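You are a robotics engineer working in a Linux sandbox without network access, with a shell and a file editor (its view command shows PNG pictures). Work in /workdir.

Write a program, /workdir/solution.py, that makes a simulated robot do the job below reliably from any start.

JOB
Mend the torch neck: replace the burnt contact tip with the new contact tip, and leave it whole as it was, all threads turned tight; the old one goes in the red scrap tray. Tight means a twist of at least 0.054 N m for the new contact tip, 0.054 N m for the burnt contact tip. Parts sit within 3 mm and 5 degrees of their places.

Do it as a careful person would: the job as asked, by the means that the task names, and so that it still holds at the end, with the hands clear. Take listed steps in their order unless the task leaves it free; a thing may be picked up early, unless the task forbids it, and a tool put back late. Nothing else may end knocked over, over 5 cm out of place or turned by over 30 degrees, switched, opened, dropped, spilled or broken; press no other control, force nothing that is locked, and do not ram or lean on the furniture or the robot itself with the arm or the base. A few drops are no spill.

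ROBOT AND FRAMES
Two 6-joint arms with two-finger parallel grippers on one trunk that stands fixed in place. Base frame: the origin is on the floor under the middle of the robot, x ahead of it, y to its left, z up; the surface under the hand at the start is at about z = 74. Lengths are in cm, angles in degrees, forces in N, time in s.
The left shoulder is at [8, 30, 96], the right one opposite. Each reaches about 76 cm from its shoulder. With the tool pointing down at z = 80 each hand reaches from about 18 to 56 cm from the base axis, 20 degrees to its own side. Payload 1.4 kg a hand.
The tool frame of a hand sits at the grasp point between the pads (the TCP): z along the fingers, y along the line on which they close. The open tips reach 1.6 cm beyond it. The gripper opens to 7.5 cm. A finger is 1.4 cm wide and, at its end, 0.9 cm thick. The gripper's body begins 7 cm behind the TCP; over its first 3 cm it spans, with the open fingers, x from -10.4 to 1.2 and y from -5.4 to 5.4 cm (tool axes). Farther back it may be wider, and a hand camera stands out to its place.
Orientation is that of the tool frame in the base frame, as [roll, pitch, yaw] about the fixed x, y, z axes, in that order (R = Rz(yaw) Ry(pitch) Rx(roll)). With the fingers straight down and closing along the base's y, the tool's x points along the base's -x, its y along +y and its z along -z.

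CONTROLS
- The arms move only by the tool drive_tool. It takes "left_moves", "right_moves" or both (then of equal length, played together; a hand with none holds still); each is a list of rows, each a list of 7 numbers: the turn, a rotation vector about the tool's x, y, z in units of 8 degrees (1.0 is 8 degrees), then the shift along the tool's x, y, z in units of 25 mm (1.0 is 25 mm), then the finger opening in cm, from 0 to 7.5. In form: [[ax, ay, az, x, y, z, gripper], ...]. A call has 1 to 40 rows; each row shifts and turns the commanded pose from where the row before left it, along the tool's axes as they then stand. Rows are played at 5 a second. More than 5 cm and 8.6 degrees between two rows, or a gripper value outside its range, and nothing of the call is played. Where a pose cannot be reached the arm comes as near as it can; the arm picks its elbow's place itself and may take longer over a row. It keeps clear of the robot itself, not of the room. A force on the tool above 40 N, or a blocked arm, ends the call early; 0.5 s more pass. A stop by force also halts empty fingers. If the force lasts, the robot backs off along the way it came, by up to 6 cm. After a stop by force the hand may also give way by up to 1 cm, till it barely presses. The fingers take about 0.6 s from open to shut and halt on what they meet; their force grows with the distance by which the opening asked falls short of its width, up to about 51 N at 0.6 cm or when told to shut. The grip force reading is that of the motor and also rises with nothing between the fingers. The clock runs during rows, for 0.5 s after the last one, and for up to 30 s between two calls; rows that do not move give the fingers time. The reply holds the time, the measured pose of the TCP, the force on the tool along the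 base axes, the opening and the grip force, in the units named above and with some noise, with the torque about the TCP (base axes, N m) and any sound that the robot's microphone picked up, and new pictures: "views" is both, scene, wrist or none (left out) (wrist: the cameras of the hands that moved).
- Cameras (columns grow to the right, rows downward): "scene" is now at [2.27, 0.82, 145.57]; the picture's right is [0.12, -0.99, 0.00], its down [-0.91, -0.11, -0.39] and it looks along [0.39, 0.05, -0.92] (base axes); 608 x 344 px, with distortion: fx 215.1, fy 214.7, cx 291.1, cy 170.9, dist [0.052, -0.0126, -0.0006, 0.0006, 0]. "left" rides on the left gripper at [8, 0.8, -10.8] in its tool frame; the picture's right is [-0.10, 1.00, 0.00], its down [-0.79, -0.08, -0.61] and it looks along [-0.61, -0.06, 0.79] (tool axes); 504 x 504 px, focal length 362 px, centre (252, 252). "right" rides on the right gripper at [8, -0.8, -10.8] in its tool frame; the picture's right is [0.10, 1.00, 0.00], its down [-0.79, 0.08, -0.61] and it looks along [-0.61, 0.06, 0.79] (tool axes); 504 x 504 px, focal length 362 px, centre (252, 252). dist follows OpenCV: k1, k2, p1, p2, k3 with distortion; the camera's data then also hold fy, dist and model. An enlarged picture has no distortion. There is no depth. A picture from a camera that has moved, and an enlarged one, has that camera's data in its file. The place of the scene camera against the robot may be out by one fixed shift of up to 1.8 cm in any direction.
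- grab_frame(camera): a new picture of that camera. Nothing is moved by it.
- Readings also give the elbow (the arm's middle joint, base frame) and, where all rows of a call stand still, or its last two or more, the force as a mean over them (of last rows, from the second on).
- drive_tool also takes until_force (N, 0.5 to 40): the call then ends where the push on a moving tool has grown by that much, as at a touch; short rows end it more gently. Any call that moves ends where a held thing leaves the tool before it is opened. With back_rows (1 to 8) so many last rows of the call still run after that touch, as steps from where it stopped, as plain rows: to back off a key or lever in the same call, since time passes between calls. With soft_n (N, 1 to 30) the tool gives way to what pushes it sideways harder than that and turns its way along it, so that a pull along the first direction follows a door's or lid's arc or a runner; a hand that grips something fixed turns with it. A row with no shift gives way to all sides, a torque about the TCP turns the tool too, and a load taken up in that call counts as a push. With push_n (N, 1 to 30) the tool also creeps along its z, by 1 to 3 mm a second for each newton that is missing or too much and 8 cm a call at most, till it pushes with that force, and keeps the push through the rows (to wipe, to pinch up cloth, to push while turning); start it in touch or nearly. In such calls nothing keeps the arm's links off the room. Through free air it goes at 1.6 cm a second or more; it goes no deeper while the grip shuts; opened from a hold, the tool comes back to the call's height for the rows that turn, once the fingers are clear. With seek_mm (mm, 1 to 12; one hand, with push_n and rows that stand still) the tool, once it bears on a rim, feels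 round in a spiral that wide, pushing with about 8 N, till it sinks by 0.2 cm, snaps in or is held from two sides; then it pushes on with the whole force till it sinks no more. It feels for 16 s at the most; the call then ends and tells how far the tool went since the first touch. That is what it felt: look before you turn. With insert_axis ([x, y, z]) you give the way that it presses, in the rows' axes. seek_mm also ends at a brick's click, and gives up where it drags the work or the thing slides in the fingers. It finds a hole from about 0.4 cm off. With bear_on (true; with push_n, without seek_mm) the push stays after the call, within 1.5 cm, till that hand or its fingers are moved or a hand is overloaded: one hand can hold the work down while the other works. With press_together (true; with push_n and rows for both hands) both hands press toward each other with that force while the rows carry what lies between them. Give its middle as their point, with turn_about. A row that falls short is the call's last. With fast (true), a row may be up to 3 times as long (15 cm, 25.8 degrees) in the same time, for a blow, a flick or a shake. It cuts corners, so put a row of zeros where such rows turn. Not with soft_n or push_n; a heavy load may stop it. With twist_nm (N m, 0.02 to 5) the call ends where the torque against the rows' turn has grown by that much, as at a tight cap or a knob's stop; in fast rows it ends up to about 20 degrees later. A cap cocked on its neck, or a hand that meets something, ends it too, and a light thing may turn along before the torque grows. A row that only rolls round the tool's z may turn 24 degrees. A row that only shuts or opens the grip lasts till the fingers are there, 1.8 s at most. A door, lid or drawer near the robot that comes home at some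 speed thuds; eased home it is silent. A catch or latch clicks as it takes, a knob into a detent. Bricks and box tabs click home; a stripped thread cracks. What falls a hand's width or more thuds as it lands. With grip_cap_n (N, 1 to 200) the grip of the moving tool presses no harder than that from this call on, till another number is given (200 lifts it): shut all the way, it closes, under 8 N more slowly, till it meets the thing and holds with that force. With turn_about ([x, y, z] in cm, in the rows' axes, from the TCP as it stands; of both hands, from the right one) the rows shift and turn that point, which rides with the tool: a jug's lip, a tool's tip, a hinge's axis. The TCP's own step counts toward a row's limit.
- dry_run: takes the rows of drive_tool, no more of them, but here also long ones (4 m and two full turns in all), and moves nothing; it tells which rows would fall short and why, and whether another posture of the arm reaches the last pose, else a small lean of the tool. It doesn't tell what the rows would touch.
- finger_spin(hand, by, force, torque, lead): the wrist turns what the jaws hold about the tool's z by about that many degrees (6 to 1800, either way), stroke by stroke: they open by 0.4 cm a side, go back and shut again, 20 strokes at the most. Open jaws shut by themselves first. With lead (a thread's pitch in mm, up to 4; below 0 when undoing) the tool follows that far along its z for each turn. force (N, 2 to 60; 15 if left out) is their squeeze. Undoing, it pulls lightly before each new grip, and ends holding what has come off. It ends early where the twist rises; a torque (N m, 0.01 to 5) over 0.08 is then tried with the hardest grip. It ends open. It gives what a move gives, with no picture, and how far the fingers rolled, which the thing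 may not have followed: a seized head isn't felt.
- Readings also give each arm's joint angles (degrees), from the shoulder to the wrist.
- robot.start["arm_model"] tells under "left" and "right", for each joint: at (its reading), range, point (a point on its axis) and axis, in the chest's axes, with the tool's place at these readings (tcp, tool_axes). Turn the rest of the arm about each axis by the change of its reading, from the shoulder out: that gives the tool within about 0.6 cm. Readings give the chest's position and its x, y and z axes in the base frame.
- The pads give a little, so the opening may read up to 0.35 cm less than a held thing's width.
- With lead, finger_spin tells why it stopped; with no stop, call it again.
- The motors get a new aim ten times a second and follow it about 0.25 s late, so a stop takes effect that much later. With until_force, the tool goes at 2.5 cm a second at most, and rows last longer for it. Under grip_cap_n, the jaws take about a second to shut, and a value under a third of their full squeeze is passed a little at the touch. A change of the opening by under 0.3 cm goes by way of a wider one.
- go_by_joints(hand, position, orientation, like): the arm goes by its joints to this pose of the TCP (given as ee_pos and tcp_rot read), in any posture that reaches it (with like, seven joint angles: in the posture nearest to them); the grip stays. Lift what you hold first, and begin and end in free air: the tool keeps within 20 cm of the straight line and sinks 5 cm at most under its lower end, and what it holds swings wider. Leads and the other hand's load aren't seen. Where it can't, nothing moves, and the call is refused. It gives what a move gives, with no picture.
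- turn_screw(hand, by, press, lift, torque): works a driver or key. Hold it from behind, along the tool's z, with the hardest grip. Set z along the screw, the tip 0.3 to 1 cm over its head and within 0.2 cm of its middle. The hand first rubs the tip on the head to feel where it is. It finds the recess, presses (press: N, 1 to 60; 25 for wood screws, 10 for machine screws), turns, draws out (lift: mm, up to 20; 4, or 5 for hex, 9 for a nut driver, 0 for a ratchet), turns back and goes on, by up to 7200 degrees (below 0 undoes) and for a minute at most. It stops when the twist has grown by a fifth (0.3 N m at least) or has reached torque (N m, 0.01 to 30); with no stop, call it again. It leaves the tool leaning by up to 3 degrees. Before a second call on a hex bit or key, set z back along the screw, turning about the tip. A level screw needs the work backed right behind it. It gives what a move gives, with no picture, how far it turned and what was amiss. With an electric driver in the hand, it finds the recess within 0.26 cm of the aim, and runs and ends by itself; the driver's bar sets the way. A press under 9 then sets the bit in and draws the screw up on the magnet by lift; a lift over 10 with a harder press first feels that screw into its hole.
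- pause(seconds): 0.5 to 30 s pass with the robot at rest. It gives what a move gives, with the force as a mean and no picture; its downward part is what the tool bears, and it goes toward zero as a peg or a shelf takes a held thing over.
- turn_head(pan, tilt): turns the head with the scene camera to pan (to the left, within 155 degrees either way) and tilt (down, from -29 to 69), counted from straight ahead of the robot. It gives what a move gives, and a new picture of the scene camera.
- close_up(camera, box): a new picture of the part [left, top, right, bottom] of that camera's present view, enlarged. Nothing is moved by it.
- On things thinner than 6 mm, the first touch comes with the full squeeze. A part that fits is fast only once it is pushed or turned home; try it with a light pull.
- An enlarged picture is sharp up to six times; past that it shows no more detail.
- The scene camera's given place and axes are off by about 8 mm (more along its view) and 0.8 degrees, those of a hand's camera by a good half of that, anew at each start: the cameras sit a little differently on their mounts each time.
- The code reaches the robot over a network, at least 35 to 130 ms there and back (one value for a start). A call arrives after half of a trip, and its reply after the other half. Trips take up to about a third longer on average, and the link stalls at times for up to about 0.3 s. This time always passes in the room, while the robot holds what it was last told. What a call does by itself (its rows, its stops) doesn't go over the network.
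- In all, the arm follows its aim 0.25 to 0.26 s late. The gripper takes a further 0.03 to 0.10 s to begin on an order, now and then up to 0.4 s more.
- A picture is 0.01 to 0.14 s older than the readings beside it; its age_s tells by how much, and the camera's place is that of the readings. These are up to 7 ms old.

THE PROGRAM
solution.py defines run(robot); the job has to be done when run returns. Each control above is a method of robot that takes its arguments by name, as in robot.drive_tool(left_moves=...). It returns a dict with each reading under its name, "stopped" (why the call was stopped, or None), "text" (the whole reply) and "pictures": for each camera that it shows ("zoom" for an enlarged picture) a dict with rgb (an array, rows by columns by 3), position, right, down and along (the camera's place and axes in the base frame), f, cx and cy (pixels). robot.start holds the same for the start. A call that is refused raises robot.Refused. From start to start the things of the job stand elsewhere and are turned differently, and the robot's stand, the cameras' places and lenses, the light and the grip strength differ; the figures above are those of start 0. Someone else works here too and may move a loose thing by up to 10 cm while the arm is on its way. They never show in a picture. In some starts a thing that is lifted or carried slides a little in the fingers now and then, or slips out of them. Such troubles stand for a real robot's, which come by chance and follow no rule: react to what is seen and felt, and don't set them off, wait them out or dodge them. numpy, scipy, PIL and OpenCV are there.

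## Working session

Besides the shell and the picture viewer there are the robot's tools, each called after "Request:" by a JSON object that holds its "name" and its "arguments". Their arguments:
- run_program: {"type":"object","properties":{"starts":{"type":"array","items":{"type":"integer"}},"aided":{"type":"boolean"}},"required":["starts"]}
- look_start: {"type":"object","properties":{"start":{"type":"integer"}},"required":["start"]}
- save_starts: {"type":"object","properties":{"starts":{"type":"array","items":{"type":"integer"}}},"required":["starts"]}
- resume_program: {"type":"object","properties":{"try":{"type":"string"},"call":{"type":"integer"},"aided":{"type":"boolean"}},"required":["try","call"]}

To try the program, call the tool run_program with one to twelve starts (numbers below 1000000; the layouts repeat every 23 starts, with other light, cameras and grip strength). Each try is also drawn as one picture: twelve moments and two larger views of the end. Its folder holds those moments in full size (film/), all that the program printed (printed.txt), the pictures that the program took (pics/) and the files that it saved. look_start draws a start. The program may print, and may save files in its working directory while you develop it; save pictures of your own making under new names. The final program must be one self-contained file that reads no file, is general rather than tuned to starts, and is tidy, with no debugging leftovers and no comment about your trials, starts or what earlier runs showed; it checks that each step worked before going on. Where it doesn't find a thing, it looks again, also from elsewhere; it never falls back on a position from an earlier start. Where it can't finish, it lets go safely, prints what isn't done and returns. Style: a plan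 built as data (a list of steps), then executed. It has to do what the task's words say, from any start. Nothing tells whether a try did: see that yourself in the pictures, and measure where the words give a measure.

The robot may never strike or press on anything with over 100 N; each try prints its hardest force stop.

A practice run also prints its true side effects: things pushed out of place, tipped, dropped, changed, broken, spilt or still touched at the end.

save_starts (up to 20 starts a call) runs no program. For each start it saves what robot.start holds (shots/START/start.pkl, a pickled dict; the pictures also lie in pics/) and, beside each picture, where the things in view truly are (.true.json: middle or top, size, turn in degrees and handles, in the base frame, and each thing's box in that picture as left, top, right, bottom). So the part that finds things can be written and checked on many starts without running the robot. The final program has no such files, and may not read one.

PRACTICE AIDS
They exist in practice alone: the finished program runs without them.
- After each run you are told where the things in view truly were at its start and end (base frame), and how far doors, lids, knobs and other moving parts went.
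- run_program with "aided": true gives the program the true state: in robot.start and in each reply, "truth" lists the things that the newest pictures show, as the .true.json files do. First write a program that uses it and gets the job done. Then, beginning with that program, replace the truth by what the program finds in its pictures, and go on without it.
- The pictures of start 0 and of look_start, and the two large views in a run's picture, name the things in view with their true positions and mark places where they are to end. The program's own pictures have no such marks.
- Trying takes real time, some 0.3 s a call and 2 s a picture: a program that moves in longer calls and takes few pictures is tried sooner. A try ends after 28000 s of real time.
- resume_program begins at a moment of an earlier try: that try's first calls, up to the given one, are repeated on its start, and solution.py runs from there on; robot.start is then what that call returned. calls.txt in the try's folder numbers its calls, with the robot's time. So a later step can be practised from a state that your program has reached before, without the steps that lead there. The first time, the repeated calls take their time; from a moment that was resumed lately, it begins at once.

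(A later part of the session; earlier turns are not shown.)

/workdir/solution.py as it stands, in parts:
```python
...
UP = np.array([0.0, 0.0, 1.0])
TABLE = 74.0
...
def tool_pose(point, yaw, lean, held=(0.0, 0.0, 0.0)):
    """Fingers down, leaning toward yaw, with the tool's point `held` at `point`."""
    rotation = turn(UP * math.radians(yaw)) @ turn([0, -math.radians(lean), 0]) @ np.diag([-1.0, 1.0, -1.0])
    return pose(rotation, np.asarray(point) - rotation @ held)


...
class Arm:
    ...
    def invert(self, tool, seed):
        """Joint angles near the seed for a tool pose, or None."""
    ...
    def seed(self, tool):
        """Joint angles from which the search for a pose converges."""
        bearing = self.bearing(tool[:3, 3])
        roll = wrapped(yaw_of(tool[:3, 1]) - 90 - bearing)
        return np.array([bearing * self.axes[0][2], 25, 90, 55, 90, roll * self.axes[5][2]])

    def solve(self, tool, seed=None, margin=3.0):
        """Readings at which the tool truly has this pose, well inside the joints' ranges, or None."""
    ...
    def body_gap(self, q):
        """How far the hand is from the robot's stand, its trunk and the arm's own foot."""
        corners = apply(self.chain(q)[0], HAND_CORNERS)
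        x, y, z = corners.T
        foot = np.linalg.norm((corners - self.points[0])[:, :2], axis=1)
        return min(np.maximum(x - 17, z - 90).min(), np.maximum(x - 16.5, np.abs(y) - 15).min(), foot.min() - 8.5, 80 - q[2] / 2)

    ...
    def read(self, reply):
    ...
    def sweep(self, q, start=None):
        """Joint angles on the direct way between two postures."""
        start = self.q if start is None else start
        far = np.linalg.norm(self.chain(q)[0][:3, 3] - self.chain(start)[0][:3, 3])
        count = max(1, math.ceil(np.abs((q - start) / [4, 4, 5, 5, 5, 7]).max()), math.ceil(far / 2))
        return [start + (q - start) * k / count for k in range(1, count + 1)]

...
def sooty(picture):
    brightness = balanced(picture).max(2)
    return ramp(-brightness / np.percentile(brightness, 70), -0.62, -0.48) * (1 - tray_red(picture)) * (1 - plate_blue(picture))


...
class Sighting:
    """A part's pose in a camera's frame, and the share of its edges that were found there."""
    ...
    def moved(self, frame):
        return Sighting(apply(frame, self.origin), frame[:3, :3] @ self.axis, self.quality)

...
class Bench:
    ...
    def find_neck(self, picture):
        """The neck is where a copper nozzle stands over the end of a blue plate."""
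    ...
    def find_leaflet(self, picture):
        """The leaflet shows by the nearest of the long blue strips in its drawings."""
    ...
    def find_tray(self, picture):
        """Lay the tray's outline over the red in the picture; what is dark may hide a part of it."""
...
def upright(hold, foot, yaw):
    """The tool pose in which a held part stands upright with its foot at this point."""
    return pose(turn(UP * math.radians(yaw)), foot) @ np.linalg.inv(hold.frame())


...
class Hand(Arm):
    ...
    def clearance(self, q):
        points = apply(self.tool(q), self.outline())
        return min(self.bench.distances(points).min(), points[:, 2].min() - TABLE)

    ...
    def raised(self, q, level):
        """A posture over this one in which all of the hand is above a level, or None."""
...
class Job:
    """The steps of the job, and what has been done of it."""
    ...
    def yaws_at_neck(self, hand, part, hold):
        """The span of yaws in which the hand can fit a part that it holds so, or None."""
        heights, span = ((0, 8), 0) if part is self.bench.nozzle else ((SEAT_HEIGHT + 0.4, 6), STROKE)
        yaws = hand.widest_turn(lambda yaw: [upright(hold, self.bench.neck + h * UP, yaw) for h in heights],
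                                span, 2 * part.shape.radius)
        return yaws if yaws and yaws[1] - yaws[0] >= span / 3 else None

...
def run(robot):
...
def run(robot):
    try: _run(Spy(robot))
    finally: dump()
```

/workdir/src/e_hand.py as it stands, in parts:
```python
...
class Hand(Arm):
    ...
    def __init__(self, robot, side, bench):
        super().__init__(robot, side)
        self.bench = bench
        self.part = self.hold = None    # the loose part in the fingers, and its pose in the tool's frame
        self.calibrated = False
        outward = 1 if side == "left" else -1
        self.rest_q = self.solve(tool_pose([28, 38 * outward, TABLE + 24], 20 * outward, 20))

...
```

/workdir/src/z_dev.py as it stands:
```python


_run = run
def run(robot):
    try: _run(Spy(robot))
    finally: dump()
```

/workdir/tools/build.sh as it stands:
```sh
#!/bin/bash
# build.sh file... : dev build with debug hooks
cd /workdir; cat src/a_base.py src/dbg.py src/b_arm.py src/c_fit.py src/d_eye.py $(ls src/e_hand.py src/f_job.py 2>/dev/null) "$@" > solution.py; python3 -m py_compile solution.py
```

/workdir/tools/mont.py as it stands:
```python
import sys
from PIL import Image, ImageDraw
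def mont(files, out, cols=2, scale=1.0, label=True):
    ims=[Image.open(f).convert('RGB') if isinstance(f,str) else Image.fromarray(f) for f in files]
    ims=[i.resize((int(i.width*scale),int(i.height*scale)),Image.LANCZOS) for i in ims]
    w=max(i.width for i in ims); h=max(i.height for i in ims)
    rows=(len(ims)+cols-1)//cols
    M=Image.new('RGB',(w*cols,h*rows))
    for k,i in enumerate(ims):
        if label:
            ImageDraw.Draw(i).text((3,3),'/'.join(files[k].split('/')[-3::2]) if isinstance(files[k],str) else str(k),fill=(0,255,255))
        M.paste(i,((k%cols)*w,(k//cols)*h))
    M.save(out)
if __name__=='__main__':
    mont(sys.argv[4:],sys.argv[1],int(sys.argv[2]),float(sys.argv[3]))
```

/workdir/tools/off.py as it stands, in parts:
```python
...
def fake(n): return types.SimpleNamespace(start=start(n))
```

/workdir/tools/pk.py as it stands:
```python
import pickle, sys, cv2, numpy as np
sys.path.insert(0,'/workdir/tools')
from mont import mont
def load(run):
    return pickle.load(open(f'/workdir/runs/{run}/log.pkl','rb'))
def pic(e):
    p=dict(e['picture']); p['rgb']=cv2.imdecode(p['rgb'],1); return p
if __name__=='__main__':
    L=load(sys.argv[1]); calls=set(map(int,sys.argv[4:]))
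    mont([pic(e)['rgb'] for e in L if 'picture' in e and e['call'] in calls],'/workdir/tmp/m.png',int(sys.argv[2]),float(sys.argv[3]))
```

Request:
{"name": "run_program", "arguments": {"starts": [23,24,34,36,37,38,39,40,41,42,43,44], "aided": true}}

```text
start 23: the program crashed; ended at 1 s after 1 calls; force stops 0; side effects: none; picture: runs/029_start23/film.png
truly, at the start (base frame, cm): new contact tip middle [52.5, -8.3, 76.1], turned -7.0 degrees; gas nozzle middle [44.9, -8.0, 87.9], turned -90.0 degrees; red scrap tray top [34.4, 11.0, 74.4], turned 90.0 degrees; yellow plug middle [37.0, 45.5, 74.7], turned 0.0 degrees; blue plug middle [44.8, 45.1, 74.7], turned 0.0 degrees; red plug middle [40.9, 47.7, 74.7], turned 0.0 degrees; green plug middle [29.2, 44.7, 74.7], turned 0.0 degrees; black plug middle [33.1, 47.1, 74.7], turned 0.0 degrees; red scrap tray middle [34.4, 11.0, 75.4], turned -90.0 degrees; leaflet middle [66.0, 0.5, 87.3], turned -91.0 degrees
truly, at the end (base frame, cm): new contact tip middle [52.5, -8.3, 76.1], turned -7.0 degrees; gas nozzle middle [44.9, -8.0, 87.9], turned -90.0 degrees; red scrap tray top [34.4, 11.0, 74.4], turned 90.0 degrees; yellow plug middle [37.0, 45.5, 74.7], turned 0.0 degrees; blue plug middle [44.8, 45.1, 74.7], turned 0.0 degrees; red plug middle [40.9, 47.7, 74.7], turned 0.0 degrees; green plug middle [29.2, 44.7, 74.7], turned 0.0 degrees; black plug middle [33.1, 47.1, 74.7], turned 0.0 degrees; red scrap tray middle [34.4, 11.0, 75.4], turned -90.0 degrees; leaflet middle [66.0, 0.5, 87.3], turned -91.0 degrees
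Traceback (most recent call last):
  File "solution.py", line 1875, in run
    try: _run(Spy(robot))
         ~~~~^^^^^^^^^^^^
  File "solution.py", line 1869, in run
    if not attempt(step.act):
           ~~~~~~~^^^^^^^^^^
  File "solution.py", line 1851, in attempt
    act(job)
    ~~~^^^^^
  File "solution.py", line 1316, in look_round
    picture = self.overview()
  File "solution.py", line 1304, in overview
    hand.rest()
    ~~~~~~~~~^^
  File "solution.py", line 1019, in rest
    if not self.resting():
           ~~~~~~~~~~~~^^
  File "solution.py", line 1016, in resting
    return np.abs(self.q - self.rest_q).max() < 5
                  ~~~~~~~^~~~~~~~~~~~~
TypeError: unsupported operand type(s) for -: 'float' and 'NoneType'

start 24: the program crashed; ended at 1 s after 1 calls; force stops 0; side effects: none; picture: runs/029_start24/film.png
truly, at the start (base frame, cm): new contact tip middle [47.4, -21.2, 76.1], turned -42.0 degrees; gas nozzle middle [44.9, -3.0, 87.9], turned -90.0 degrees; red scrap tray top [34.4, 16.0, 74.4], turned 90.0 degrees; red scrap tray middle [34.4, 16.0, 75.4], turned -90.0 degrees; yellow plug middle [37.0, 50.5, 74.7], turned 0.0 degrees; blue plug middle [44.8, 50.1, 74.7], turned 0.0 degrees; green plug middle [29.2, 49.7, 74.7], turned 0.0 degrees; red plug middle [40.9, 52.7, 74.7], turned 0.0 degrees; black plug middle [33.1, 52.1, 74.7], turned 0.0 degrees; leaflet middle [63.6, -4.1, 87.3], turned -89.0 degrees
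truly, at the end (base frame, cm): new contact tip middle [47.4, -21.2, 76.1], turned -42.0 degrees; gas nozzle middle [44.9, -3.0, 87.9], turned -90.0 degrees; red scrap tray top [34.4, 16.0, 74.4], turned 90.0 degrees; red scrap tray middle [34.4, 16.0, 75.4], turned -90.0 degrees; yellow plug middle [37.0, 50.5, 74.7], turned 0.0 degrees; blue plug middle [44.8, 50.1, 74.7], turned 0.0 degrees; green plug middle [29.2, 49.7, 74.7], turned 0.0 degrees; red plug middle [40.9, 52.7, 74.7], turned 0.0 degrees; black plug middle [33.1, 52.1, 74.7], turned 0.0 degrees; leaflet middle [63.6, -4.1, 87.3], turned -89.0 degrees
Traceback (most recent call last):
  File "solution.py", line 1875, in run
    try: _run(Spy(robot))
         ~~~~^^^^^^^^^^^^
  File "solution.py", line 1869, in run
    if not attempt(step.act):
           ~~~~~~~^^^^^^^^^^
  File "solution.py", line 1851, in attempt
    act(job)
    ~~~^^^^^
  File "solution.py", line 1316, in look_round
    picture = self.overview()
  File "solution.py", line 1304, in overview
    hand.rest()
    ~~~~~~~~~^^
  File "solution.py", line 1019, in rest
    if not self.resting():
           ~~~~~~~~~~~~^^
  File "solution.py", line 1016, in resting
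    return np.abs(self.q - self.rest_q).max() < 5
                  ~~~~~~~^~~~~~~~~~~~~
TypeError: unsupported operand type(s) for -: 'float' and 'NoneType'

start 34: the program crashed; ended at 2 s after 1 calls; force stops 0; side effects: none; picture: runs/029_start34/film.png
truly, at the start (base frame, cm): new contact tip middle [29.6, -0.5, 76.1], turned -91.0 degrees; gas nozzle middle [34.9, 7.0, 87.9], turned -90.0 degrees; red scrap tray top [24.4, 26.0, 74.4], turned 90.0 degrees; red scrap tray middle [24.4, 26.0, 75.4], turned -90.0 degrees; leaflet middle [65.6, 14.1, 87.3], turned -92.0 degrees; yellow plug middle [27.0, 60.5, 74.7], turned 0.0 degrees; green plug middle [19.2, 59.7, 74.7], turned 0.0 degrees; black plug middle [23.1, 62.1, 74.7], turned 0.0 degrees
truly, at the end (base frame, cm): new contact tip middle [29.6, -0.5, 76.1], turned -91.0 degrees; gas nozzle middle [34.9, 7.0, 87.9], turned -90.0 degrees; red scrap tray top [24.4, 26.0, 74.4], turned 90.0 degrees; red scrap tray middle [24.4, 26.0, 75.4], turned -90.0 degrees; leaflet middle [65.6, 14.1, 87.3], turned -92.0 degrees; green plug middle [19.2, 59.7, 74.7], turned 0.0 degrees; black plug middle [23.1, 62.1, 74.7], turned 0.0 degrees
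Traceback (most recent call last):
  File "solution.py", line 1875, in run
    try: _run(Spy(robot))
         ~~~~^^^^^^^^^^^^
  File "solution.py", line 1869, in run
    if not attempt(step.act):
           ~~~~~~~^^^^^^^^^^
  File "solution.py", line 1851, in attempt
    act(job)
    ~~~^^^^^
  File "solution.py", line 1316, in look_round
    picture = self.overview()
  File "solution.py", line 1304, in overview
    hand.rest()
    ~~~~~~~~~^^
  File "solution.py", line 1019, in rest
    if not self.resting():
           ~~~~~~~~~~~~^^
  File "solution.py", line 1016, in resting
    return np.abs(self.q - self.rest_q).max() < 5
                  ~~~~~~~^~~~~~~~~~~~~
TypeError: unsupported operand type(s) for -: 'float' and 'NoneType'

start 36: the program crashed; ended at 1 s after 1 calls; force stops 0; side effects: none; picture: runs/029_start36/film.png
truly, at the start (base frame, cm): new contact tip middle [34.3, -21.8, 76.1], turned -3.0 degrees; gas nozzle middle [39.9, -8.0, 87.9], turned -90.0 degrees; red scrap tray top [29.4, 11.0, 74.4], turned 90.0 degrees; blue plug middle [39.8, 45.1, 74.7], turned 0.0 degrees; yellow plug middle [32.0, 45.5, 74.7], turned 0.0 degrees; red plug middle [35.9, 47.7, 74.7], turned 0.0 degrees; black plug middle [28.1, 47.1, 74.7], turned 0.0 degrees; red scrap tray middle [29.4, 11.0, 75.4], turned -90.0 degrees; green plug middle [24.2, 44.7, 74.7], turned 0.0 degrees; leaflet middle [73.9, -1.3, 87.3], turned -97.0 degrees
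truly, at the end (base frame, cm): new contact tip middle [34.3, -21.8, 76.1], turned -3.0 degrees; gas nozzle middle [39.9, -8.0, 87.9], turned -90.0 degrees; red scrap tray top [29.4, 11.0, 74.4], turned 90.0 degrees; blue plug middle [39.8, 45.1, 74.7], turned 0.0 degrees; yellow plug middle [32.0, 45.5, 74.7], turned 0.0 degrees; red plug middle [35.9, 47.7, 74.7], turned 0.0 degrees; black plug middle [28.1, 47.1, 74.7], turned 0.0 degrees; red scrap tray middle [29.4, 11.0, 75.4], turned -90.0 degrees; green plug middle [24.2, 44.7, 74.7], turned 0.0 degrees; leaflet middle [73.9, -1.3, 87.3], turned -97.0 degrees
Traceback (most recent call last):
  File "solution.py", line 1875, in run
    try: _run(Spy(robot))
         ~~~~^^^^^^^^^^^^
  File "solution.py", line 1869, in run
    if not attempt(step.act):
           ~~~~~~~^^^^^^^^^^
  File "solution.py", line 1851, in attempt
    act(job)
    ~~~^^^^^
  File "solution.py", line 1316, in look_round
    picture = self.overview()
  File "solution.py", line 1304, in overview
    hand.rest()
    ~~~~~~~~~^^
  File "solution.py", line 1019, in rest
    if not self.resting():
           ~~~~~~~~~~~~^^
  File "solution.py", line 1016, in resting
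    return np.abs(self.q - self.rest_q).max() < 5
                  ~~~~~~~^~~~~~~~~~~~~
TypeError: unsupported operand type(s) for -: 'float' and 'NoneType'

start 37: the program crashed; ended at 1 s after 1 calls; force stops 0; side effects: none; picture: runs/029_start37/film.png
truly, at the start (base frame, cm): new contact tip middle [38.1, -5.4, 76.1], turned -173.0 degrees; gas nozzle middle [39.9, 2.0, 87.9], turned -90.0 degrees; red scrap tray top [30.6, 4.4, 74.4], turned -84.0 degrees; blue plug middle [39.8, 55.1, 74.7], turned 0.0 degrees; yellow plug middle [32.0, 55.5, 74.7], turned 0.0 degrees; red plug middle [35.9, 57.7, 74.7], turned 0.0 degrees; red scrap tray middle [30.6, 4.4, 75.4], turned 96.0 degrees; leaflet middle [65.9, -5.8, 87.3], turned -92.0 degrees
truly, at the end (base frame, cm): new contact tip middle [38.1, -5.4, 76.1], turned -173.0 degrees; gas nozzle middle [39.9, 2.0, 87.9], turned -90.0 degrees; red scrap tray top [30.6, 4.4, 74.4], turned -84.0 degrees; blue plug middle [39.8, 55.1, 74.7], turned 0.0 degrees; red plug middle [35.9, 57.7, 74.7], turned 0.0 degrees; red scrap tray middle [30.6, 4.4, 75.4], turned 96.0 degrees; leaflet middle [65.9, -5.8, 87.3], turned -92.0 degrees
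Traceback (most recent call last):
  File "solution.py", line 1875, in run
    try: _run(Spy(robot))
         ~~~~^^^^^^^^^^^^
  File "solution.py", line 1869, in run
    if not attempt(step.act):
           ~~~~~~~^^^^^^^^^^
  File "solution.py", line 1851, in attempt
    act(job)
    ~~~^^^^^
  File "solution.py", line 1316, in look_round
    picture = self.overview()
  File "solution.py", line 1304, in overview
    hand.rest()
    ~~~~~~~~~^^
  File "solution.py", line 1019, in rest
    if not self.resting():
           ~~~~~~~~~~~~^^
  File "solution.py", line 1016, in resting
    return np.abs(self.q - self.rest_q).max() < 5
                  ~~~~~~~^~~~~~~~~~~~~
TypeError: unsupported operand type(s) for -: 'float' and 'NoneType'

start 38: the program crashed; ended at 1 s after 1 calls; force stops 0; side effects: none; picture: runs/029_start38/film.png
truly, at the start (base frame, cm): new contact tip middle [43.5, -17.8, 76.1], turned -87.0 degrees; gas nozzle middle [44.9, -13.0, 87.9], turned -90.0 degrees; red scrap tray top [34.4, 6.0, 74.4], turned 90.0 degrees; yellow plug middle [37.0, 40.5, 74.7], turned 0.0 degrees; blue plug middle [44.8, 40.1, 74.7], turned 0.0 degrees; red plug middle [40.9, 42.7, 74.7], turned 0.0 degrees; black plug middle [33.1, 42.1, 74.7], turned 0.0 degrees; green plug middle [29.2, 39.7, 74.7], turned 0.0 degrees; red scrap tray middle [34.4, 6.0, 75.4], turned -90.0 degrees; leaflet middle [64.1, -1.1, 87.3], turned -94.0 degrees
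truly, at the end (base frame, cm): new contact tip middle [43.5, -17.8, 76.1], turned -87.0 degrees; gas nozzle middle [44.9, -13.0, 87.9], turned -90.0 degrees; red scrap tray top [34.4, 6.0, 74.4], turned 90.0 degrees; yellow plug middle [37.0, 40.5, 74.7], turned 0.0 degrees; blue plug middle [44.8, 40.1, 74.7], turned 0.0 degrees; red plug middle [40.9, 42.7, 74.7], turned 0.0 degrees; black plug middle [33.1, 42.1, 74.7], turned 0.0 degrees; green plug middle [29.2, 39.7, 74.7], turned 0.0 degrees; red scrap tray middle [34.4, 6.0, 75.4], turned -90.0 degrees; leaflet middle [64.1, -1.1, 87.3], turned -94.0 degrees
Traceback (most recent call last):
  File "solution.py", line 1875, in run
    try: _run(Spy(robot))
         ~~~~^^^^^^^^^^^^
  File "solution.py", line 1869, in run
    if not attempt(step.act):
           ~~~~~~~^^^^^^^^^^
  File "solution.py", line 1851, in attempt
    act(job)
    ~~~^^^^^
  File "solution.py", line 1316, in look_round
    picture = self.overview()
  File "solution.py", line 1304, in overview
    hand.rest()
    ~~~~~~~~~^^
  File "solution.py", line 1019, in rest
    if not self.resting():
           ~~~~~~~~~~~~^^
  File "solution.py", line 1016, in resting
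    return np.abs(self.q - self.rest_q).max() < 5
                  ~~~~~~~^~~~~~~~~~~~~
TypeError: unsupported operand type(s) for -: 'float' and 'NoneType'

start 39: the program crashed; ended at 1 s after 1 calls; force stops 0; side effects: none; picture: runs/029_start39/film.png
truly, at the start (base frame, cm): new contact tip middle [37.4, -17.4, 76.1], turned -164.0 degrees; gas nozzle middle [36.7, -12.7, 87.9], turned -135.0 degrees; red scrap tray top [42.7, 8.2, 74.4], turned 45.0 degrees; leaflet middle [54.5, -41.0, 87.3], turned -129.0 degrees; red scrap tray middle [42.7, 8.2, 75.4], turned -135.0 degrees; green plug middle [62.9, 35.6, 74.7], turned -45.0 degrees; black plug middle [67.3, 34.6, 74.7], turned -45.0 degrees; yellow plug middle [68.9, 30.7, 74.7], turned -45.0 degrees; red plug middle [73.3, 29.5, 74.7], turned -45.0 degrees; blue plug middle [74.2, 24.9, 74.7], turned -45.0 degrees
truly, at the end (base frame, cm): new contact tip middle [37.4, -17.4, 76.1], turned -164.0 degrees; gas nozzle middle [36.7, -12.7, 87.9], turned -135.0 degrees; red scrap tray top [42.7, 8.2, 74.4], turned 45.0 degrees; leaflet middle [54.5, -41.0, 87.3], turned -129.0 degrees; red scrap tray middle [42.7, 8.2, 75.4], turned -135.0 degrees; green plug middle [62.9, 35.6, 74.7], turned -45.0 degrees; black plug middle [67.3, 34.6, 74.7], turned -45.0 degrees; yellow plug middle [68.9, 30.7, 74.7], turned -45.0 degrees; red plug middle [73.3, 29.5, 74.7], turned -45.0 degrees; blue plug middle [74.2, 24.9, 74.7], turned -45.0 degrees
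Traceback (most recent call last):
  File "solution.py", line 1875, in run
    try: _run(Spy(robot))
         ~~~~^^^^^^^^^^^^
  File "solution.py", line 1869, in run
    if not attempt(step.act):
           ~~~~~~~^^^^^^^^^^
  File "solution.py", line 1851, in attempt
    act(job)
    ~~~^^^^^
  File "solution.py", line 1316, in look_round
    picture = self.overview()
  File "solution.py", line 1304, in overview
    hand.rest()
    ~~~~~~~~~^^
  File "solution.py", line 1019, in rest
    if not self.resting():
           ~~~~~~~~~~~~^^
  File "solution.py", line 1016, in resting
    return np.abs(self.q - self.rest_q).max() < 5
                  ~~~~~~~^~~~~~~~~~~~~
TypeError: unsupported operand type(s) for -: 'float' and 'NoneType'

start 40: the program crashed; ended at 1 s after 1 calls; force stops 0; side effects: none; picture: runs/029_start40/film.png
truly, at the start (base frame, cm): new contact tip middle [44.8, 2.1, 76.1], turned 45.0 degrees; gas nozzle middle [39.9, 7.0, 87.9], turned -90.0 degrees; red scrap tray top [29.4, 26.0, 74.4], turned 90.0 degrees; red scrap tray middle [29.4, 26.0, 75.4], turned -90.0 degrees; blue plug middle [39.8, 60.1, 74.7], turned 0.0 degrees; leaflet middle [63.3, -6.3, 87.3], turned -76.0 degrees
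truly, at the end (base frame, cm): new contact tip middle [44.8, 2.1, 76.1], turned 45.0 degrees; gas nozzle middle [39.9, 7.0, 87.9], turned -90.0 degrees; red scrap tray top [29.4, 26.0, 74.4], turned 90.0 degrees; red scrap tray middle [29.4, 26.0, 75.4], turned -90.0 degrees; blue plug middle [39.8, 60.1, 74.7], turned 0.0 degrees; leaflet middle [63.3, -6.3, 87.3], turned -76.0 degrees
Traceback (most recent call last):
  File "solution.py", line 1875, in run
    try: _run(Spy(robot))
         ~~~~^^^^^^^^^^^^
  File "solution.py", line 1869, in run
    if not attempt(step.act):
           ~~~~~~~^^^^^^^^^^
  File "solution.py", line 1851, in attempt
    act(job)
    ~~~^^^^^
  File "solution.py", line 1316, in look_round
    picture = self.overview()
  File "solution.py", line 1304, in overview
    hand.rest()
    ~~~~~~~~~^^
  File "solution.py", line 1019, in rest
    if not self.resting():
           ~~~~~~~~~~~~^^
  File "solution.py", line 1016, in resting
    return np.abs(self.q - self.rest_q).max() < 5
                  ~~~~~~~^~~~~~~~~~~~~
TypeError: unsupported operand type(s) for -: 'float' and 'NoneType'

start 41: the program crashed; ended at 1 s after 1 calls; force stops 0; side effects: none; picture: runs/029_start41/film.png
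truly, at the start (base frame, cm): new contact tip middle [43.0, -13.3, 76.1], turned -112.0 degrees; gas nozzle middle [44.9, 2.0, 87.9], turned -90.0 degrees; red scrap tray top [34.4, 21.0, 74.4], turned 90.0 degrees; red scrap tray middle [34.4, 21.0, 75.4], turned -90.0 degrees; blue plug middle [44.8, 55.1, 74.7], turned 0.0 degrees; yellow plug middle [37.0, 55.5, 74.7], turned 0.0 degrees; red plug middle [40.9, 57.7, 74.7], turned 0.0 degrees; leaflet middle [68.6, 2.4, 87.3], turned -98.0 degrees
truly, at the end (base frame, cm): new contact tip middle [43.0, -13.3, 76.1], turned -112.0 degrees; gas nozzle middle [44.9, 2.0, 87.9], turned -90.0 degrees; red scrap tray top [34.4, 21.0, 74.4], turned 90.0 degrees; red scrap tray middle [34.4, 21.0, 75.4], turned -90.0 degrees; blue plug middle [44.8, 55.1, 74.7], turned 0.0 degrees; yellow plug middle [37.0, 55.5, 74.7], turned 0.0 degrees; red plug middle [40.9, 57.7, 74.7], turned 0.0 degrees; leaflet middle [68.6, 2.4, 87.3], turned -98.0 degrees
Traceback (most recent call last):
  File "solution.py", line 1875, in run
    try: _run(Spy(robot))
         ~~~~^^^^^^^^^^^^
  File "solution.py", line 1869, in run
    if not attempt(step.act):
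           ~~~~~~~^^^^^^^^^^
  File "solution.py", line 1851, in attempt
    act(job)
    ~~~^^^^^
  File "solution.py", line 1316, in look_round
    picture = self.overview()
  File "solution.py", line 1304, in overview
    hand.rest()
    ~~~~~~~~~^^
  File "solution.py", line 1019, in rest
    if not self.resting():
           ~~~~~~~~~~~~^^
  File "solution.py", line 1016, in resting
    return np.abs(self.q - self.rest_q).max() < 5
                  ~~~~~~~^~~~~~~~~~~~~
TypeError: unsupported operand type(s) for -: 'float' and 'NoneType'

start 42: the program crashed; ended at 1 s after 1 calls; force stops 0; side effects: none; picture: runs/029_start42/film.png
truly, at the start (base frame, cm): new contact tip middle [45.5, 3.6, 76.1], turned -174.0 degrees; gas nozzle middle [39.9, 7.0, 87.9], turned -90.0 degrees; red scrap tray top [29.4, 26.0, 74.4], turned 90.0 degrees; red scrap tray middle [29.4, 26.0, 75.4], turned -90.0 degrees; leaflet middle [61.8, 7.5, 87.3], turned -82.0 degrees
truly, at the end (base frame, cm): new contact tip middle [45.5, 3.6, 76.1], turned -174.0 degrees; gas nozzle middle [39.9, 7.0, 87.9], turned -90.0 degrees; red scrap tray top [29.4, 26.0, 74.4], turned 90.0 degrees; red scrap tray middle [29.4, 26.0, 75.4], turned -90.0 degrees; leaflet middle [61.8, 7.5, 87.3], turned -82.0 degrees
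Traceback (most recent call last):
  File "solution.py", line 1875, in run
    try: _run(Spy(robot))
         ~~~~^^^^^^^^^^^^
  File "solution.py", line 1869, in run
    if not attempt(step.act):
           ~~~~~~~^^^^^^^^^^
  File "solution.py", line 1851, in attempt
    act(job)
    ~~~^^^^^
  File "solution.py", line 1316, in look_round
    picture = self.overview()
  File "solution.py", line 1304, in overview
    hand.rest()
    ~~~~~~~~~^^
  File "solution.py", line 1019, in rest
    if not self.resting():
           ~~~~~~~~~~~~^^
  File "solution.py", line 1016, in resting
    return np.abs(self.q - self.rest_q).max() < 5
                  ~~~~~~~^~~~~~~~~~~~~
TypeError: unsupported operand type(s) for -: 'float' and 'NoneType'

start 43: the program crashed; ended at 1 s after 1 calls; force stops 0; side effects: none; picture: runs/029_start43/film.png
truly, at the start (base frame, cm): new contact tip middle [56.1, -24.9, 76.1], turned 20.0 degrees; gas nozzle middle [44.9, -13.0, 87.9], turned -90.0 degrees; red scrap tray top [34.4, 6.0, 74.4], turned 90.0 degrees; yellow plug middle [37.0, 40.5, 74.7], turned 0.0 degrees; blue plug middle [44.8, 40.1, 74.7], turned 0.0 degrees; red plug middle [40.9, 42.7, 74.7], turned 0.0 degrees; black plug middle [33.1, 42.1, 74.7], turned 0.0 degrees; green plug middle [29.2, 39.7, 74.7], turned 0.0 degrees; red scrap tray middle [34.4, 6.0, 75.4], turned -90.0 degrees; leaflet middle [67.1, -0.2, 87.3], turned -100.0 degrees
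truly, at the end (base frame, cm): new contact tip middle [56.1, -24.9, 76.1], turned 20.0 degrees; gas nozzle middle [44.9, -13.0, 87.9], turned -90.0 degrees; red scrap tray top [34.4, 6.0, 74.4], turned 90.0 degrees; yellow plug middle [37.0, 40.5, 74.7], turned 0.0 degrees; blue plug middle [44.8, 40.1, 74.7], turned 0.0 degrees; red plug middle [40.9, 42.7, 74.7], turned 0.0 degrees; black plug middle [33.1, 42.1, 74.7], turned 0.0 degrees; green plug middle [29.2, 39.7, 74.7], turned 0.0 degrees; red scrap tray middle [34.4, 6.0, 75.4], turned -90.0 degrees; leaflet middle [67.1, -0.2, 87.3], turned -100.0 degrees
Traceback (most recent call last):
  File "solution.py", line 1875, in run
    try: _run(Spy(robot))
         ~~~~^^^^^^^^^^^^
  File "solution.py", line 1869, in run
    if not attempt(step.act):
           ~~~~~~~^^^^^^^^^^
  File "solution.py", line 1851, in attempt
    act(job)
    ~~~^^^^^
  File "solution.py", line 1316, in look_round
    picture = self.overview()
  File "solution.py", line 1304, in overview
    hand.rest()
    ~~~~~~~~~^^
  File "solution.py", line 1019, in rest
    if not self.resting():
           ~~~~~~~~~~~~^^
  File "solution.py", line 1016, in resting
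    return np.abs(self.q - self.rest_q).max() < 5
                  ~~~~~~~^~~~~~~~~~~~~
TypeError: unsupported operand type(s) for -: 'float' and 'NoneType'

start 44: the program crashed; ended at 1 s after 1 calls; force stops 0; side effects: none; picture: runs/029_start44/film.png
truly, at the start (base frame, cm): new contact tip middle [41.5, -17.8, 76.1], turned 79.0 degrees; gas nozzle middle [43.8, -12.7, 87.9], turned -135.0 degrees; red scrap tray top [49.8, 8.2, 74.4], turned 45.0 degrees; red scrap tray middle [49.8, 8.2, 75.4], turned -135.0 degrees; leaflet middle [73.0, -27.6, 87.3], turned -135.0 degrees; green plug middle [69.9, 35.6, 74.7], turned -45.0 degrees; black plug middle [74.4, 34.6, 74.7], turned -45.0 degrees; yellow plug middle [76.0, 30.7, 74.7], turned -45.0 degrees; red plug middle [80.3, 29.5, 74.7], turned -45.0 degrees; blue plug middle [81.2, 24.9, 74.7], turned -45.0 degrees
truly, at the end (base frame, cm): new contact tip middle [41.5, -17.8, 76.1], turned 79.0 degrees; gas nozzle middle [43.8, -12.7, 87.9], turned -135.0 degrees; red scrap tray top [49.8, 8.2, 74.4], turned 45.0 degrees; red scrap tray middle [49.8, 8.2, 75.4], turned -135.0 degrees; leaflet middle [73.0, -27.6, 87.3], turned -135.0 degrees; green plug middle [69.9, 35.6, 74.7], turned -45.0 degrees; black plug middle [74.4, 34.6, 74.7], turned -45.0 degrees; yellow plug middle [76.0, 30.7, 74.7], turned -45.0 degrees; red plug middle [80.3, 29.5, 74.7], turned -45.0 degrees; blue plug middle [81.2, 24.9, 74.7], turned -45.0 degrees
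Traceback (most recent call last):
  File "solution.py", line 1875, in run
    try: _run(Spy(robot))
         ~~~~^^^^^^^^^^^^
  File "solution.py", line 1869, in run
    if not attempt(step.act):
           ~~~~~~~^^^^^^^^^^
  File "solution.py", line 1851, in attempt
    act(job)
    ~~~^^^^^
  File "solution.py", line 1316, in look_round
    picture = self.overview()
  File "solution.py", line 1304, in overview
    hand.rest()
    ~~~~~~~~~^^
  File "solution.py", line 1019, in rest
    if not self.resting():
           ~~~~~~~~~~~~^^
  File "solution.py", line 1016, in resting
    return np.abs(self.q - self.rest_q).max() < 5
                  ~~~~~~~^~~~~~~~~~~~~
TypeError: unsupported operand type(s) for -: 'float' and 'NoneType'
```

```bash
cd /workdir; cat > tmp/t1.py <<'E'
import sys;sys.path.insert(0,'/workdir/tmp')
from sv import *
from solution import *
J=Job(fake(0))
for h in J.hands:
    o=1 if h.side=='left' else -1
    for p,y,l in [((28,38),20,20),((30,39),20,20),((30,41),25,20),((30,40),22,15),((31,40),22,20)]:
        T=tool_pose([p[0],p[1]*o,98],y*o,l);q=h.invert(T,h.seed(T));print(h.side,p,y,l,q.round(),round(h.body_gap(q),1))
E
python3 tmp/t1.py; cat tmp/sv.py | head -30; cat tmp/off.py tools/off.py 2>/dev/null | head -30
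```

```text
left (28, 38) 20 20 [-20. -17. 119.  58.  90.   0.] 1.1
left (30, 39) 20 20 [-21. -12. 115.  57.  90.  -1.] 3.4
left (30, 41) 25 20 [-25. -11. 114.  57.  90.   0.] 4.1
left (30, 40) 22 15 [-23.  -7. 110.  62.  90.  -1.] 4.5
left (31, 40) 22 20 [-22. -10. 113.  56.  90.   0.] 4.7
right (28, 38) 20 20 [-20. -17. 119.  58.  90.   0.] 1.1
right (30, 39) 20 20 [-21. -12. 115.  57.  90.  -1.] 3.4
right (30, 41) 25 20 [-25. -11. 114.  57.  90.   0.] 4.1
right (30, 40) 22 15 [-23.  -7. 110.  62.  90.  -1.] 4.5
right (31, 40) 22 20 [-22. -10. 113.  56.  90.   0.] 4.7
import sys,glob;sys.path.insert(0,'tools');sys.path.insert(0,'.')
from pk import *;from off import *
def survey_data(n):
    L=load(('023' if n<12 else '024')+f'_start{n}');T=[e for e in L if e['kind']=='tile'];sc=[e for e in L if e['kind']=='scene'][0]
    return pic(T[0]) if T else None,sc['truth'],pic(sc),[pic(t) for t in T[1:]]
import pickle, json, sys, types
sys.path.insert(0,'/workdir/tools')
def start(n): return pickle.load(open(f'/workdir/shots/{n}/start.pkl','rb'))
def things(n):
    out={}
    import glob
    for f in sorted(glob.glob(f'/workdir/shots/{n}/pics/*.true.json')):
        for t in json.load(open(f))['things']:
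            if 'centre' in t: out[t['name']]=t
    return out
def fake(n): return types.SimpleNamespace(start=start(n))
```

```bash
cd /workdir; sed -i 's/tool_pose(\[28, 38 \* outward, TABLE + 24\], 20 \* outward, 20)/tool_pose([30, 40 * outward, TABLE + 24], 22 * outward, 20)/' src/e_hand.py; grep -n "rest_q = " src/e_hand.py; tools/build.sh src/z_dev.py; python3 -m pyflakes solution.py 2>&1 | head; python3 - <<'E'
import sys;sys.path[:0]=['/workdir/tools','/workdir']
from off import *
from solution import *
print([[h.rest_q.round()[:2].tolist() for h in Job(fake(n)).hands] for n in (0,5,16)])
E
```

```text
59:        self.rest_q = self.solve(tool_pose([30, 40 * outward, TABLE + 24], 22 * outward, 20))
python3.13: No module named pyflakes
[[[-23.0, -12.0], [-23.0, -12.0]], [[-23.0, -12.0], [-23.0, -12.0]], [[-23.0, -12.0], [-23.0, -12.0]]]
```

Request:
{"name": "run_program", "arguments": {"starts": [34,23], "aided": true}}

```text
start 34: the program ran to its end; ended at 847 s after 435 calls; force stops 0; side effects: tn nozzle is still touched; picture: runs/030_start34/film.png
truly, at the start (base frame, cm): new contact tip middle [29.6, -0.5, 76.1], turned -91.0 degrees; gas nozzle middle [34.9, 7.0, 87.9], turned -90.0 degrees; red scrap tray top [24.4, 26.0, 74.4], turned 90.0 degrees; red scrap tray middle [24.4, 26.0, 75.4], turned -90.0 degrees; leaflet middle [65.6, 14.1, 87.3], turned -92.0 degrees; yellow plug middle [27.0, 60.5, 74.7], turned 0.0 degrees; green plug middle [19.2, 59.7, 74.7], turned 0.0 degrees; black plug middle [23.1, 62.1, 74.7], turned 0.0 degrees
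truly, at the end (base frame, cm): new contact tip middle [34.9, 7.0, 88.9], turned -13.0 degrees; gas nozzle middle [24.3, 6.5, 83.9], turned -147.0 degrees; burnt contact tip middle [23.3, 24.8, 76.5], turned 168.0 degrees; red scrap tray top [24.4, 26.0, 74.4], turned 90.0 degrees; red scrap tray middle [24.4, 26.0, 75.4], turned -90.0 degrees; blue plug middle [34.8, 60.1, 74.7], turned 0.0 degrees; yellow plug middle [27.0, 60.5, 74.7], turned 0.0 degrees; green plug middle [19.2, 59.7, 74.7], turned 0.0 degrees; red plug middle [30.9, 62.7, 74.7], turned 0.0 degrees; black plug middle [23.1, 62.1, 74.7], turned 0.0 degrees; leaflet middle [65.6, 14.1, 87.3], turned -92.0 degrees
Trouble: the right hand has no free way
Trouble: the right hand has no free way
Trouble: the right hand has no free way
Trouble: the right hand has no free way
Trouble: the right hand has no free way
Trouble: the right hand has no free way
Trouble: the right hand has no free way
Trouble: the right hand has no free way
Trouble: the right hand has no free way
Not done: push the nozzle back on

start 23: the program ran to its end; ended at 843 s after 420 calls; force stops 0; side effects: none; picture: runs/030_start23/film.png
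truly, at the start (base frame, cm): new contact tip middle [52.5, -8.3, 76.1], turned -7.0 degrees; gas nozzle middle [44.9, -8.0, 87.9], turned -90.0 degrees; red scrap tray top [34.4, 11.0, 74.4], turned 90.0 degrees; yellow plug middle [37.0, 45.5, 74.7], turned 0.0 degrees; blue plug middle [44.8, 45.1, 74.7], turned 0.0 degrees; red plug middle [40.9, 47.7, 74.7], turned 0.0 degrees; green plug middle [29.2, 44.7, 74.7], turned 0.0 degrees; black plug middle [33.1, 47.1, 74.7], turned 0.0 degrees; red scrap tray middle [34.4, 11.0, 75.4], turned -90.0 degrees; leaflet middle [66.0, 0.5, 87.3], turned -91.0 degrees
truly, at the end (base frame, cm): new contact tip middle [44.9, -8.0, 88.9], turned 60.0 degrees; gas nozzle middle [44.9, -7.9, 87.9], turned -163.0 degrees; burnt contact tip middle [34.7, 11.6, 76.5], turned -5.0 degrees; red scrap tray top [34.4, 11.0, 74.4], turned 90.0 degrees; green plug middle [29.2, 44.7, 74.7], turned 0.0 degrees; black plug middle [33.1, 47.1, 74.7], turned 0.0 degrees; yellow plug middle [37.0, 45.5, 74.7], turned 0.0 degrees; red plug middle [40.9, 47.7, 74.7], turned 0.0 degrees; blue plug middle [44.8, 45.1, 74.7], turned 0.0 degrees; red scrap tray middle [34.4, 11.0, 75.4], turned -90.0 degrees
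Done: the new tip is tight, the nozzle is on, and the burnt tip is in the scrap tray.
```

```bash
cd /workdir; for n in 34 23; do echo == $n; grep -E "fingertip|grip name|put_down|peck| off |turned|height name|TROUBLE|ELSEW|survey" runs/030_start$n/log.txt | cut -c1-190; grep calibrate runs/030_start$n/log.txt | grep rms | tail -1; done
```

```text
== 34
#6 t10 survey name=new tip likely=[(array([30.21, -0.78, 74.  ]), array([0., 0., 1.]), np.float64(0.77))]
#8 t14 fingertip side_=-1 at=(np.int64(262), np.int64(214)) top=116.52540588378906
#9 t14 fingertip side_=1 at=(np.int64(260), np.int64(230)) top=111.3733901977539
#11 t19 fingertip side_=-1 at=(np.int64(262), np.int64(214)) top=218.51031494140625
#12 t19 fingertip side_=1 at=(np.int64(260), np.int64(230)) top=214.5668487548828
#16 t23 fingertip side_=-1 at=(np.int64(262), np.int64(214)) top=305.8368835449219
#17 t23 fingertip side_=1 at=(np.int64(260), np.int64(230)) top=317.2040710449219
#21 t28 fingertip side_=-1 at=(np.int64(262), np.int64(214)) top=354.23077392578125
#22 t28 fingertip side_=1 at=(np.int64(260), np.int64(230)) top=411.23321533203125
#26 t33 fingertip side_=-1 at=(np.int64(262), np.int64(214)) top=452.7937927246094
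#27 t33 fingertip side_=1 at=(np.int64(260), np.int64(230)) top=518.303466796875
#41 t54 grip name=nozzle hand=left yaw=0 lean=22 held=22 cost=1.28
#62 t87 grip name=new tip fallback=left yaw=0 lean=15
#62 t87 put_down point=[25.59  6.52 74.  ] yaw=-45 lean=22 bare=5.800000190734863
#198 t387 survey name=nozzle likely=[(array([26.09,  7.84, 74.  ]), array([0., 0., 1.]), np.float64(0.75))]
#198 t387 survey name=new tip likely=[(array([30.23, -0.78, 74.  ]), array([0., 0., 1.]), np.float64(0.74)), (array([24.79,  7.66, 74.59]), array([0.98, 0.21, 0.  ]), np.float64(0.58))]
#198 t387 grip name=new tip hand=left yaw=0 lean=15 held=15 cost=0.0
#229 t435 peck aim=[-0.16  0.42  0.  ] foot=[-0.23  0.41 -0.21] rim=-0.25 force=[ 0.2 -0.2  4.3]
#231 t435 off seen=[-0.32  0.32 -0.06] along=[ 0.64  0.18 -0.75]
#237 t445 peck aim=[0.09 0.05 0.  ] foot=[ 0.01  0.04 -0.42] rim=-0.18 force=[-1.5  1.1  2.2]
#239 t452 turned foot=[-0.03 -0.12  2.77] force=[ 1.5 -0.3  2.7]
#246 t458 height name=new tip height=2.830016013691943 plain=[ 0.05 -0.    2.87]
#346 t720 height name=new tip height=2.3621839793441923 plain=[0.01 0.06 2.41]
#351 t732 survey name=nozzle likely=[(array([26.07,  7.84, 74.  ]), array([0., 0., 1.]), np.float64(0.75))]
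#351 t732 grip name=nozzle hand=right yaw=15 lean=15 held=15 cost=2.55
#353 t736 fingertip side_=-1 at=(np.int64(289), np.int64(196)) top=69.23881530761719
#354 t736 fingertip side_=1 at=(np.int64(287), np.int64(249)) top=99.6645736694336
#356 t742 fingertip side_=-1 at=(np.int64(289), np.int64(196)) top=141.60092163085938
#357 t742 fingertip side_=1 at=(np.int64(287), np.int64(249)) top=210.07313537597656
#361 t747 fingertip side_=-1 at=(np.int64(289), np.int64(196)) top=229.5697784423828
#362 t747 fingertip side_=1 at=(np.int64(287), np.int64(249)) top=315.25762939453125
#366 t752 fingertip side_=-1 at=(np.int64(289), np.int64(196)) top=278.12896728515625
#367 t752 fingertip side_=1 at=(np.int64(287), np.int64(249)) top=423.4420166015625
#371 t757 fingertip side_=-1 at=(np.int64(289), np.int64(196)) top=380.7146301269531
#372 t757 fingertip side_=1 at=(np.int64(287), np.int64(249)) top=514.064697265625
#404 t809 TROUBLE what=the right hand has no free way
#408 t814 TROUBLE what=the right hand has no free way
#412 t819 TROUBLE what=the right hand has no free way
#416 t823 TROUBLE what=the right hand has no free way
#420 t828 TROUBLE what=the right hand has no free way
#424 t833 TROUBLE what=the right hand has no free way
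#428 t838 TROUBLE what=the right hand has no free way
#432 t842 TROUBLE what=the right hand has no free way
#435 t847 put_down point=[27.56 -2.39 74.  ] yaw=15 lean=14 bare=6.5
#435 t847 TROUBLE what=the right hand has no free way
calibrate [-0.66 -0.3  -0.13  1.04 -0.98 -3.33  0.58  0.3   0.46 -0.26  0.24  0.8  -0.39  0.35  0.17  0.86 -0.26 -0.  ] rms 0.44
== 23
#6 t9 survey name=new tip likely=[]
#8 t12 fingertip side_=-1 at=(np.int64(228), np.int64(279)) top=78.37306213378906
#9 t12 fingertip side_=1 at=(np.int64(228), np.int64(250)) top=104.01667022705078
#11 t18 fingertip side_=-1 at=(np.int64(228), np.int64(279)) top=151.7109832763672
#12 t18 fingertip side_=1 at=(np.int64(228), np.int64(251)) top=204.23678588867188
#16 t23 fingertip side_=-1 at=(np.int64(228), np.int64(279)) top=248.8705596923828
#17 t23 fingertip side_=1 at=(np.int64(228), np.int64(251)) top=264.3350830078125
#21 t27 fingertip side_=-1 at=(np.int64(228), np.int64(279)) top=334.453125
#22 t27 fingertip side_=1 at=(np.int64(228), np.int64(251)) top=343.6741638183594
#26 t33 fingertip side_=-1 at=(np.int64(228), np.int64(279)) top=416.7266540527344
#27 t33 fingertip side_=1 at=(np.int64(228), np.int64(251)) top=449.81072998046875
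#44 t60 grip name=nozzle hand=right yaw=0 lean=22 held=22 cost=1.16
#66 t95 put_down point=[ 37.62 -12.05  74.  ] yaw=-75 lean=22 bare=6.099999904632568
#209 t404 survey name=nozzle likely=[(array([ 37.61, -12.56,  74.  ]), array([0., 0., 1.]), np.float64(0.88))]
#209 t404 survey name=new tip likely=[(array([ 36.75, -12.77,  74.59]), array([ 0.99, -0.1 ,  0.  ]), np.float64(0.54))]
#214 t414 grip name=new tip hand=right yaw=0 lean=15 held=15 cost=0.72
#242 t457 peck aim=[-0.45 -0.    0.  ] foot=[-0.43 -0.1  -0.2 ] rim=-0.25 force=[-1.8 -1.   2.8]
#244 t457 off seen=[-0.35 -0.23 -0.1 ] along=[-0.04  0.67 -0.74]
#250 t466 peck aim=[-0.04  0.16  0.  ] foot=[-0.1   0.11 -0.46] rim=-0.17 force=[-1.9 -0.6 -0.9]
#252 t473 turned foot=[ 0.11 -0.11  2.76] force=[1.8 2.2 2.9]
#259 t480 height name=new tip height=2.866172823168651 plain=[-0.04 -0.04  2.92]
#363 t753 height name=new tip height=2.3058590609411143 plain=[-0.02  0.17  2.36]
#368 t764 survey name=nozzle likely=[(array([ 37.61, -12.56,  74.  ]), array([0., 0., 1.]), np.float64(0.88))]
#368 t764 grip name=nozzle hand=right yaw=0 lean=30 held=30 cost=0.6
#404 t821 peck aim=[0. 0. 0.] foot=[-0.19 -0.09 -1.66] rim=-0.25 force=[ 1.1  0.3 -1. ]
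#419 t838 height name=nozzle height=0.04416979796750975 plain=[0.01 0.05 0.02]
calibrate [ 0.55 -1.09 -0.04 -1.47  0.2   2.73  0.73  0.5   0.45  0.07 -0.07 -0.52  0.09 -0.25 -0.05 -1.11  0.14  0.04] rms 0.78
```

```bash
cd /workdir; cat > tmp/rj.py <<'E'
# rebuild a Job from a log at a call
import sys;sys.path[:0]=['/workdir/tools','/workdir']
from pk import *;from off import *
import solution
from solution import *
def rebuild(run,call):
    n=int(run.split('start')[1]);L=[e for e in load(run) if e['call']<=call]
    J=Job(fake(n%23));B=J.bench
    ov=[pic(e) for e in L if e['kind']=='overview']
    B.find_neck(ov[0]);B.find_leaflet(ov[-1]);B.find_tray(ov[-1]);J.picture=ov[-1]
    J.dark_at_first=cv2.dilate(sooty(ov[0]),np.ones((3,3),np.uint8))
    last=[e for e in L if e['kind']=='call'][-1]['reply']
    for h in J.hands:
        s=[e for e in L if e['kind']=='sight' and e['side']==h.side]
        if s: h.errors=s[-1]['errors'];h.calibrated=True;h.eye=lambda errors=None,E=s[-1]['eye']:E
        h.read(last)
    s=[e for e in L if e['kind']=='sight'][-1]
    J.hand=[h for h in J.hands if h.side==s['side']][0]
    return J,B,L,Sighting(*s['found']).moved(s['eye'])
E
cat > tmp/t2.py <<'E'
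from rj import *
J,B,L,hold=rebuild('030_start34',403);h=J.hand;h.part=B.nozzle;h.hold=hold;B.new.place=Sighting(B.neck+2.4*UP,UP)
y=J.yaws_at_neck(h,B.nozzle,hold);goal=h.solve(upright(hold,B.neck+8*UP,y[1]))
print(h.q.round(),goal.round(),h.body_gap(h.q),h.clearance(h.q),h.clearance(goal))
for level in TABLE+np.array([8.5,12,15.5,19,23]):
    a,b=h.raised(h.q,level),h.raised(goal,level)
    print(level,a if a is None else a.round(),b if b is None else b.round())
    if a is not None and b is not None: print([round(h.clearance(q),1) for q in h.sweep(b,a)])
E
cd tmp; python3 t2.py
```

```text
[64. 32. 95. 38. 88. -8.] [53. 43. 50. 72. 91.  3.] 1.3510211818117526 4.012463198761275 1.6008193850639405
82.5 None [53. 43. 50. 72. 91.  3.]
86.0 None [53. 43. 50. 72. 91.  3.]
89.5 None [53. 43. 50. 72. 91.  3.]
93.0 None [53. 43. 47. 74. 91.  3.]
97.0 None [53. 34. 54. 68. 91.  3.]
```

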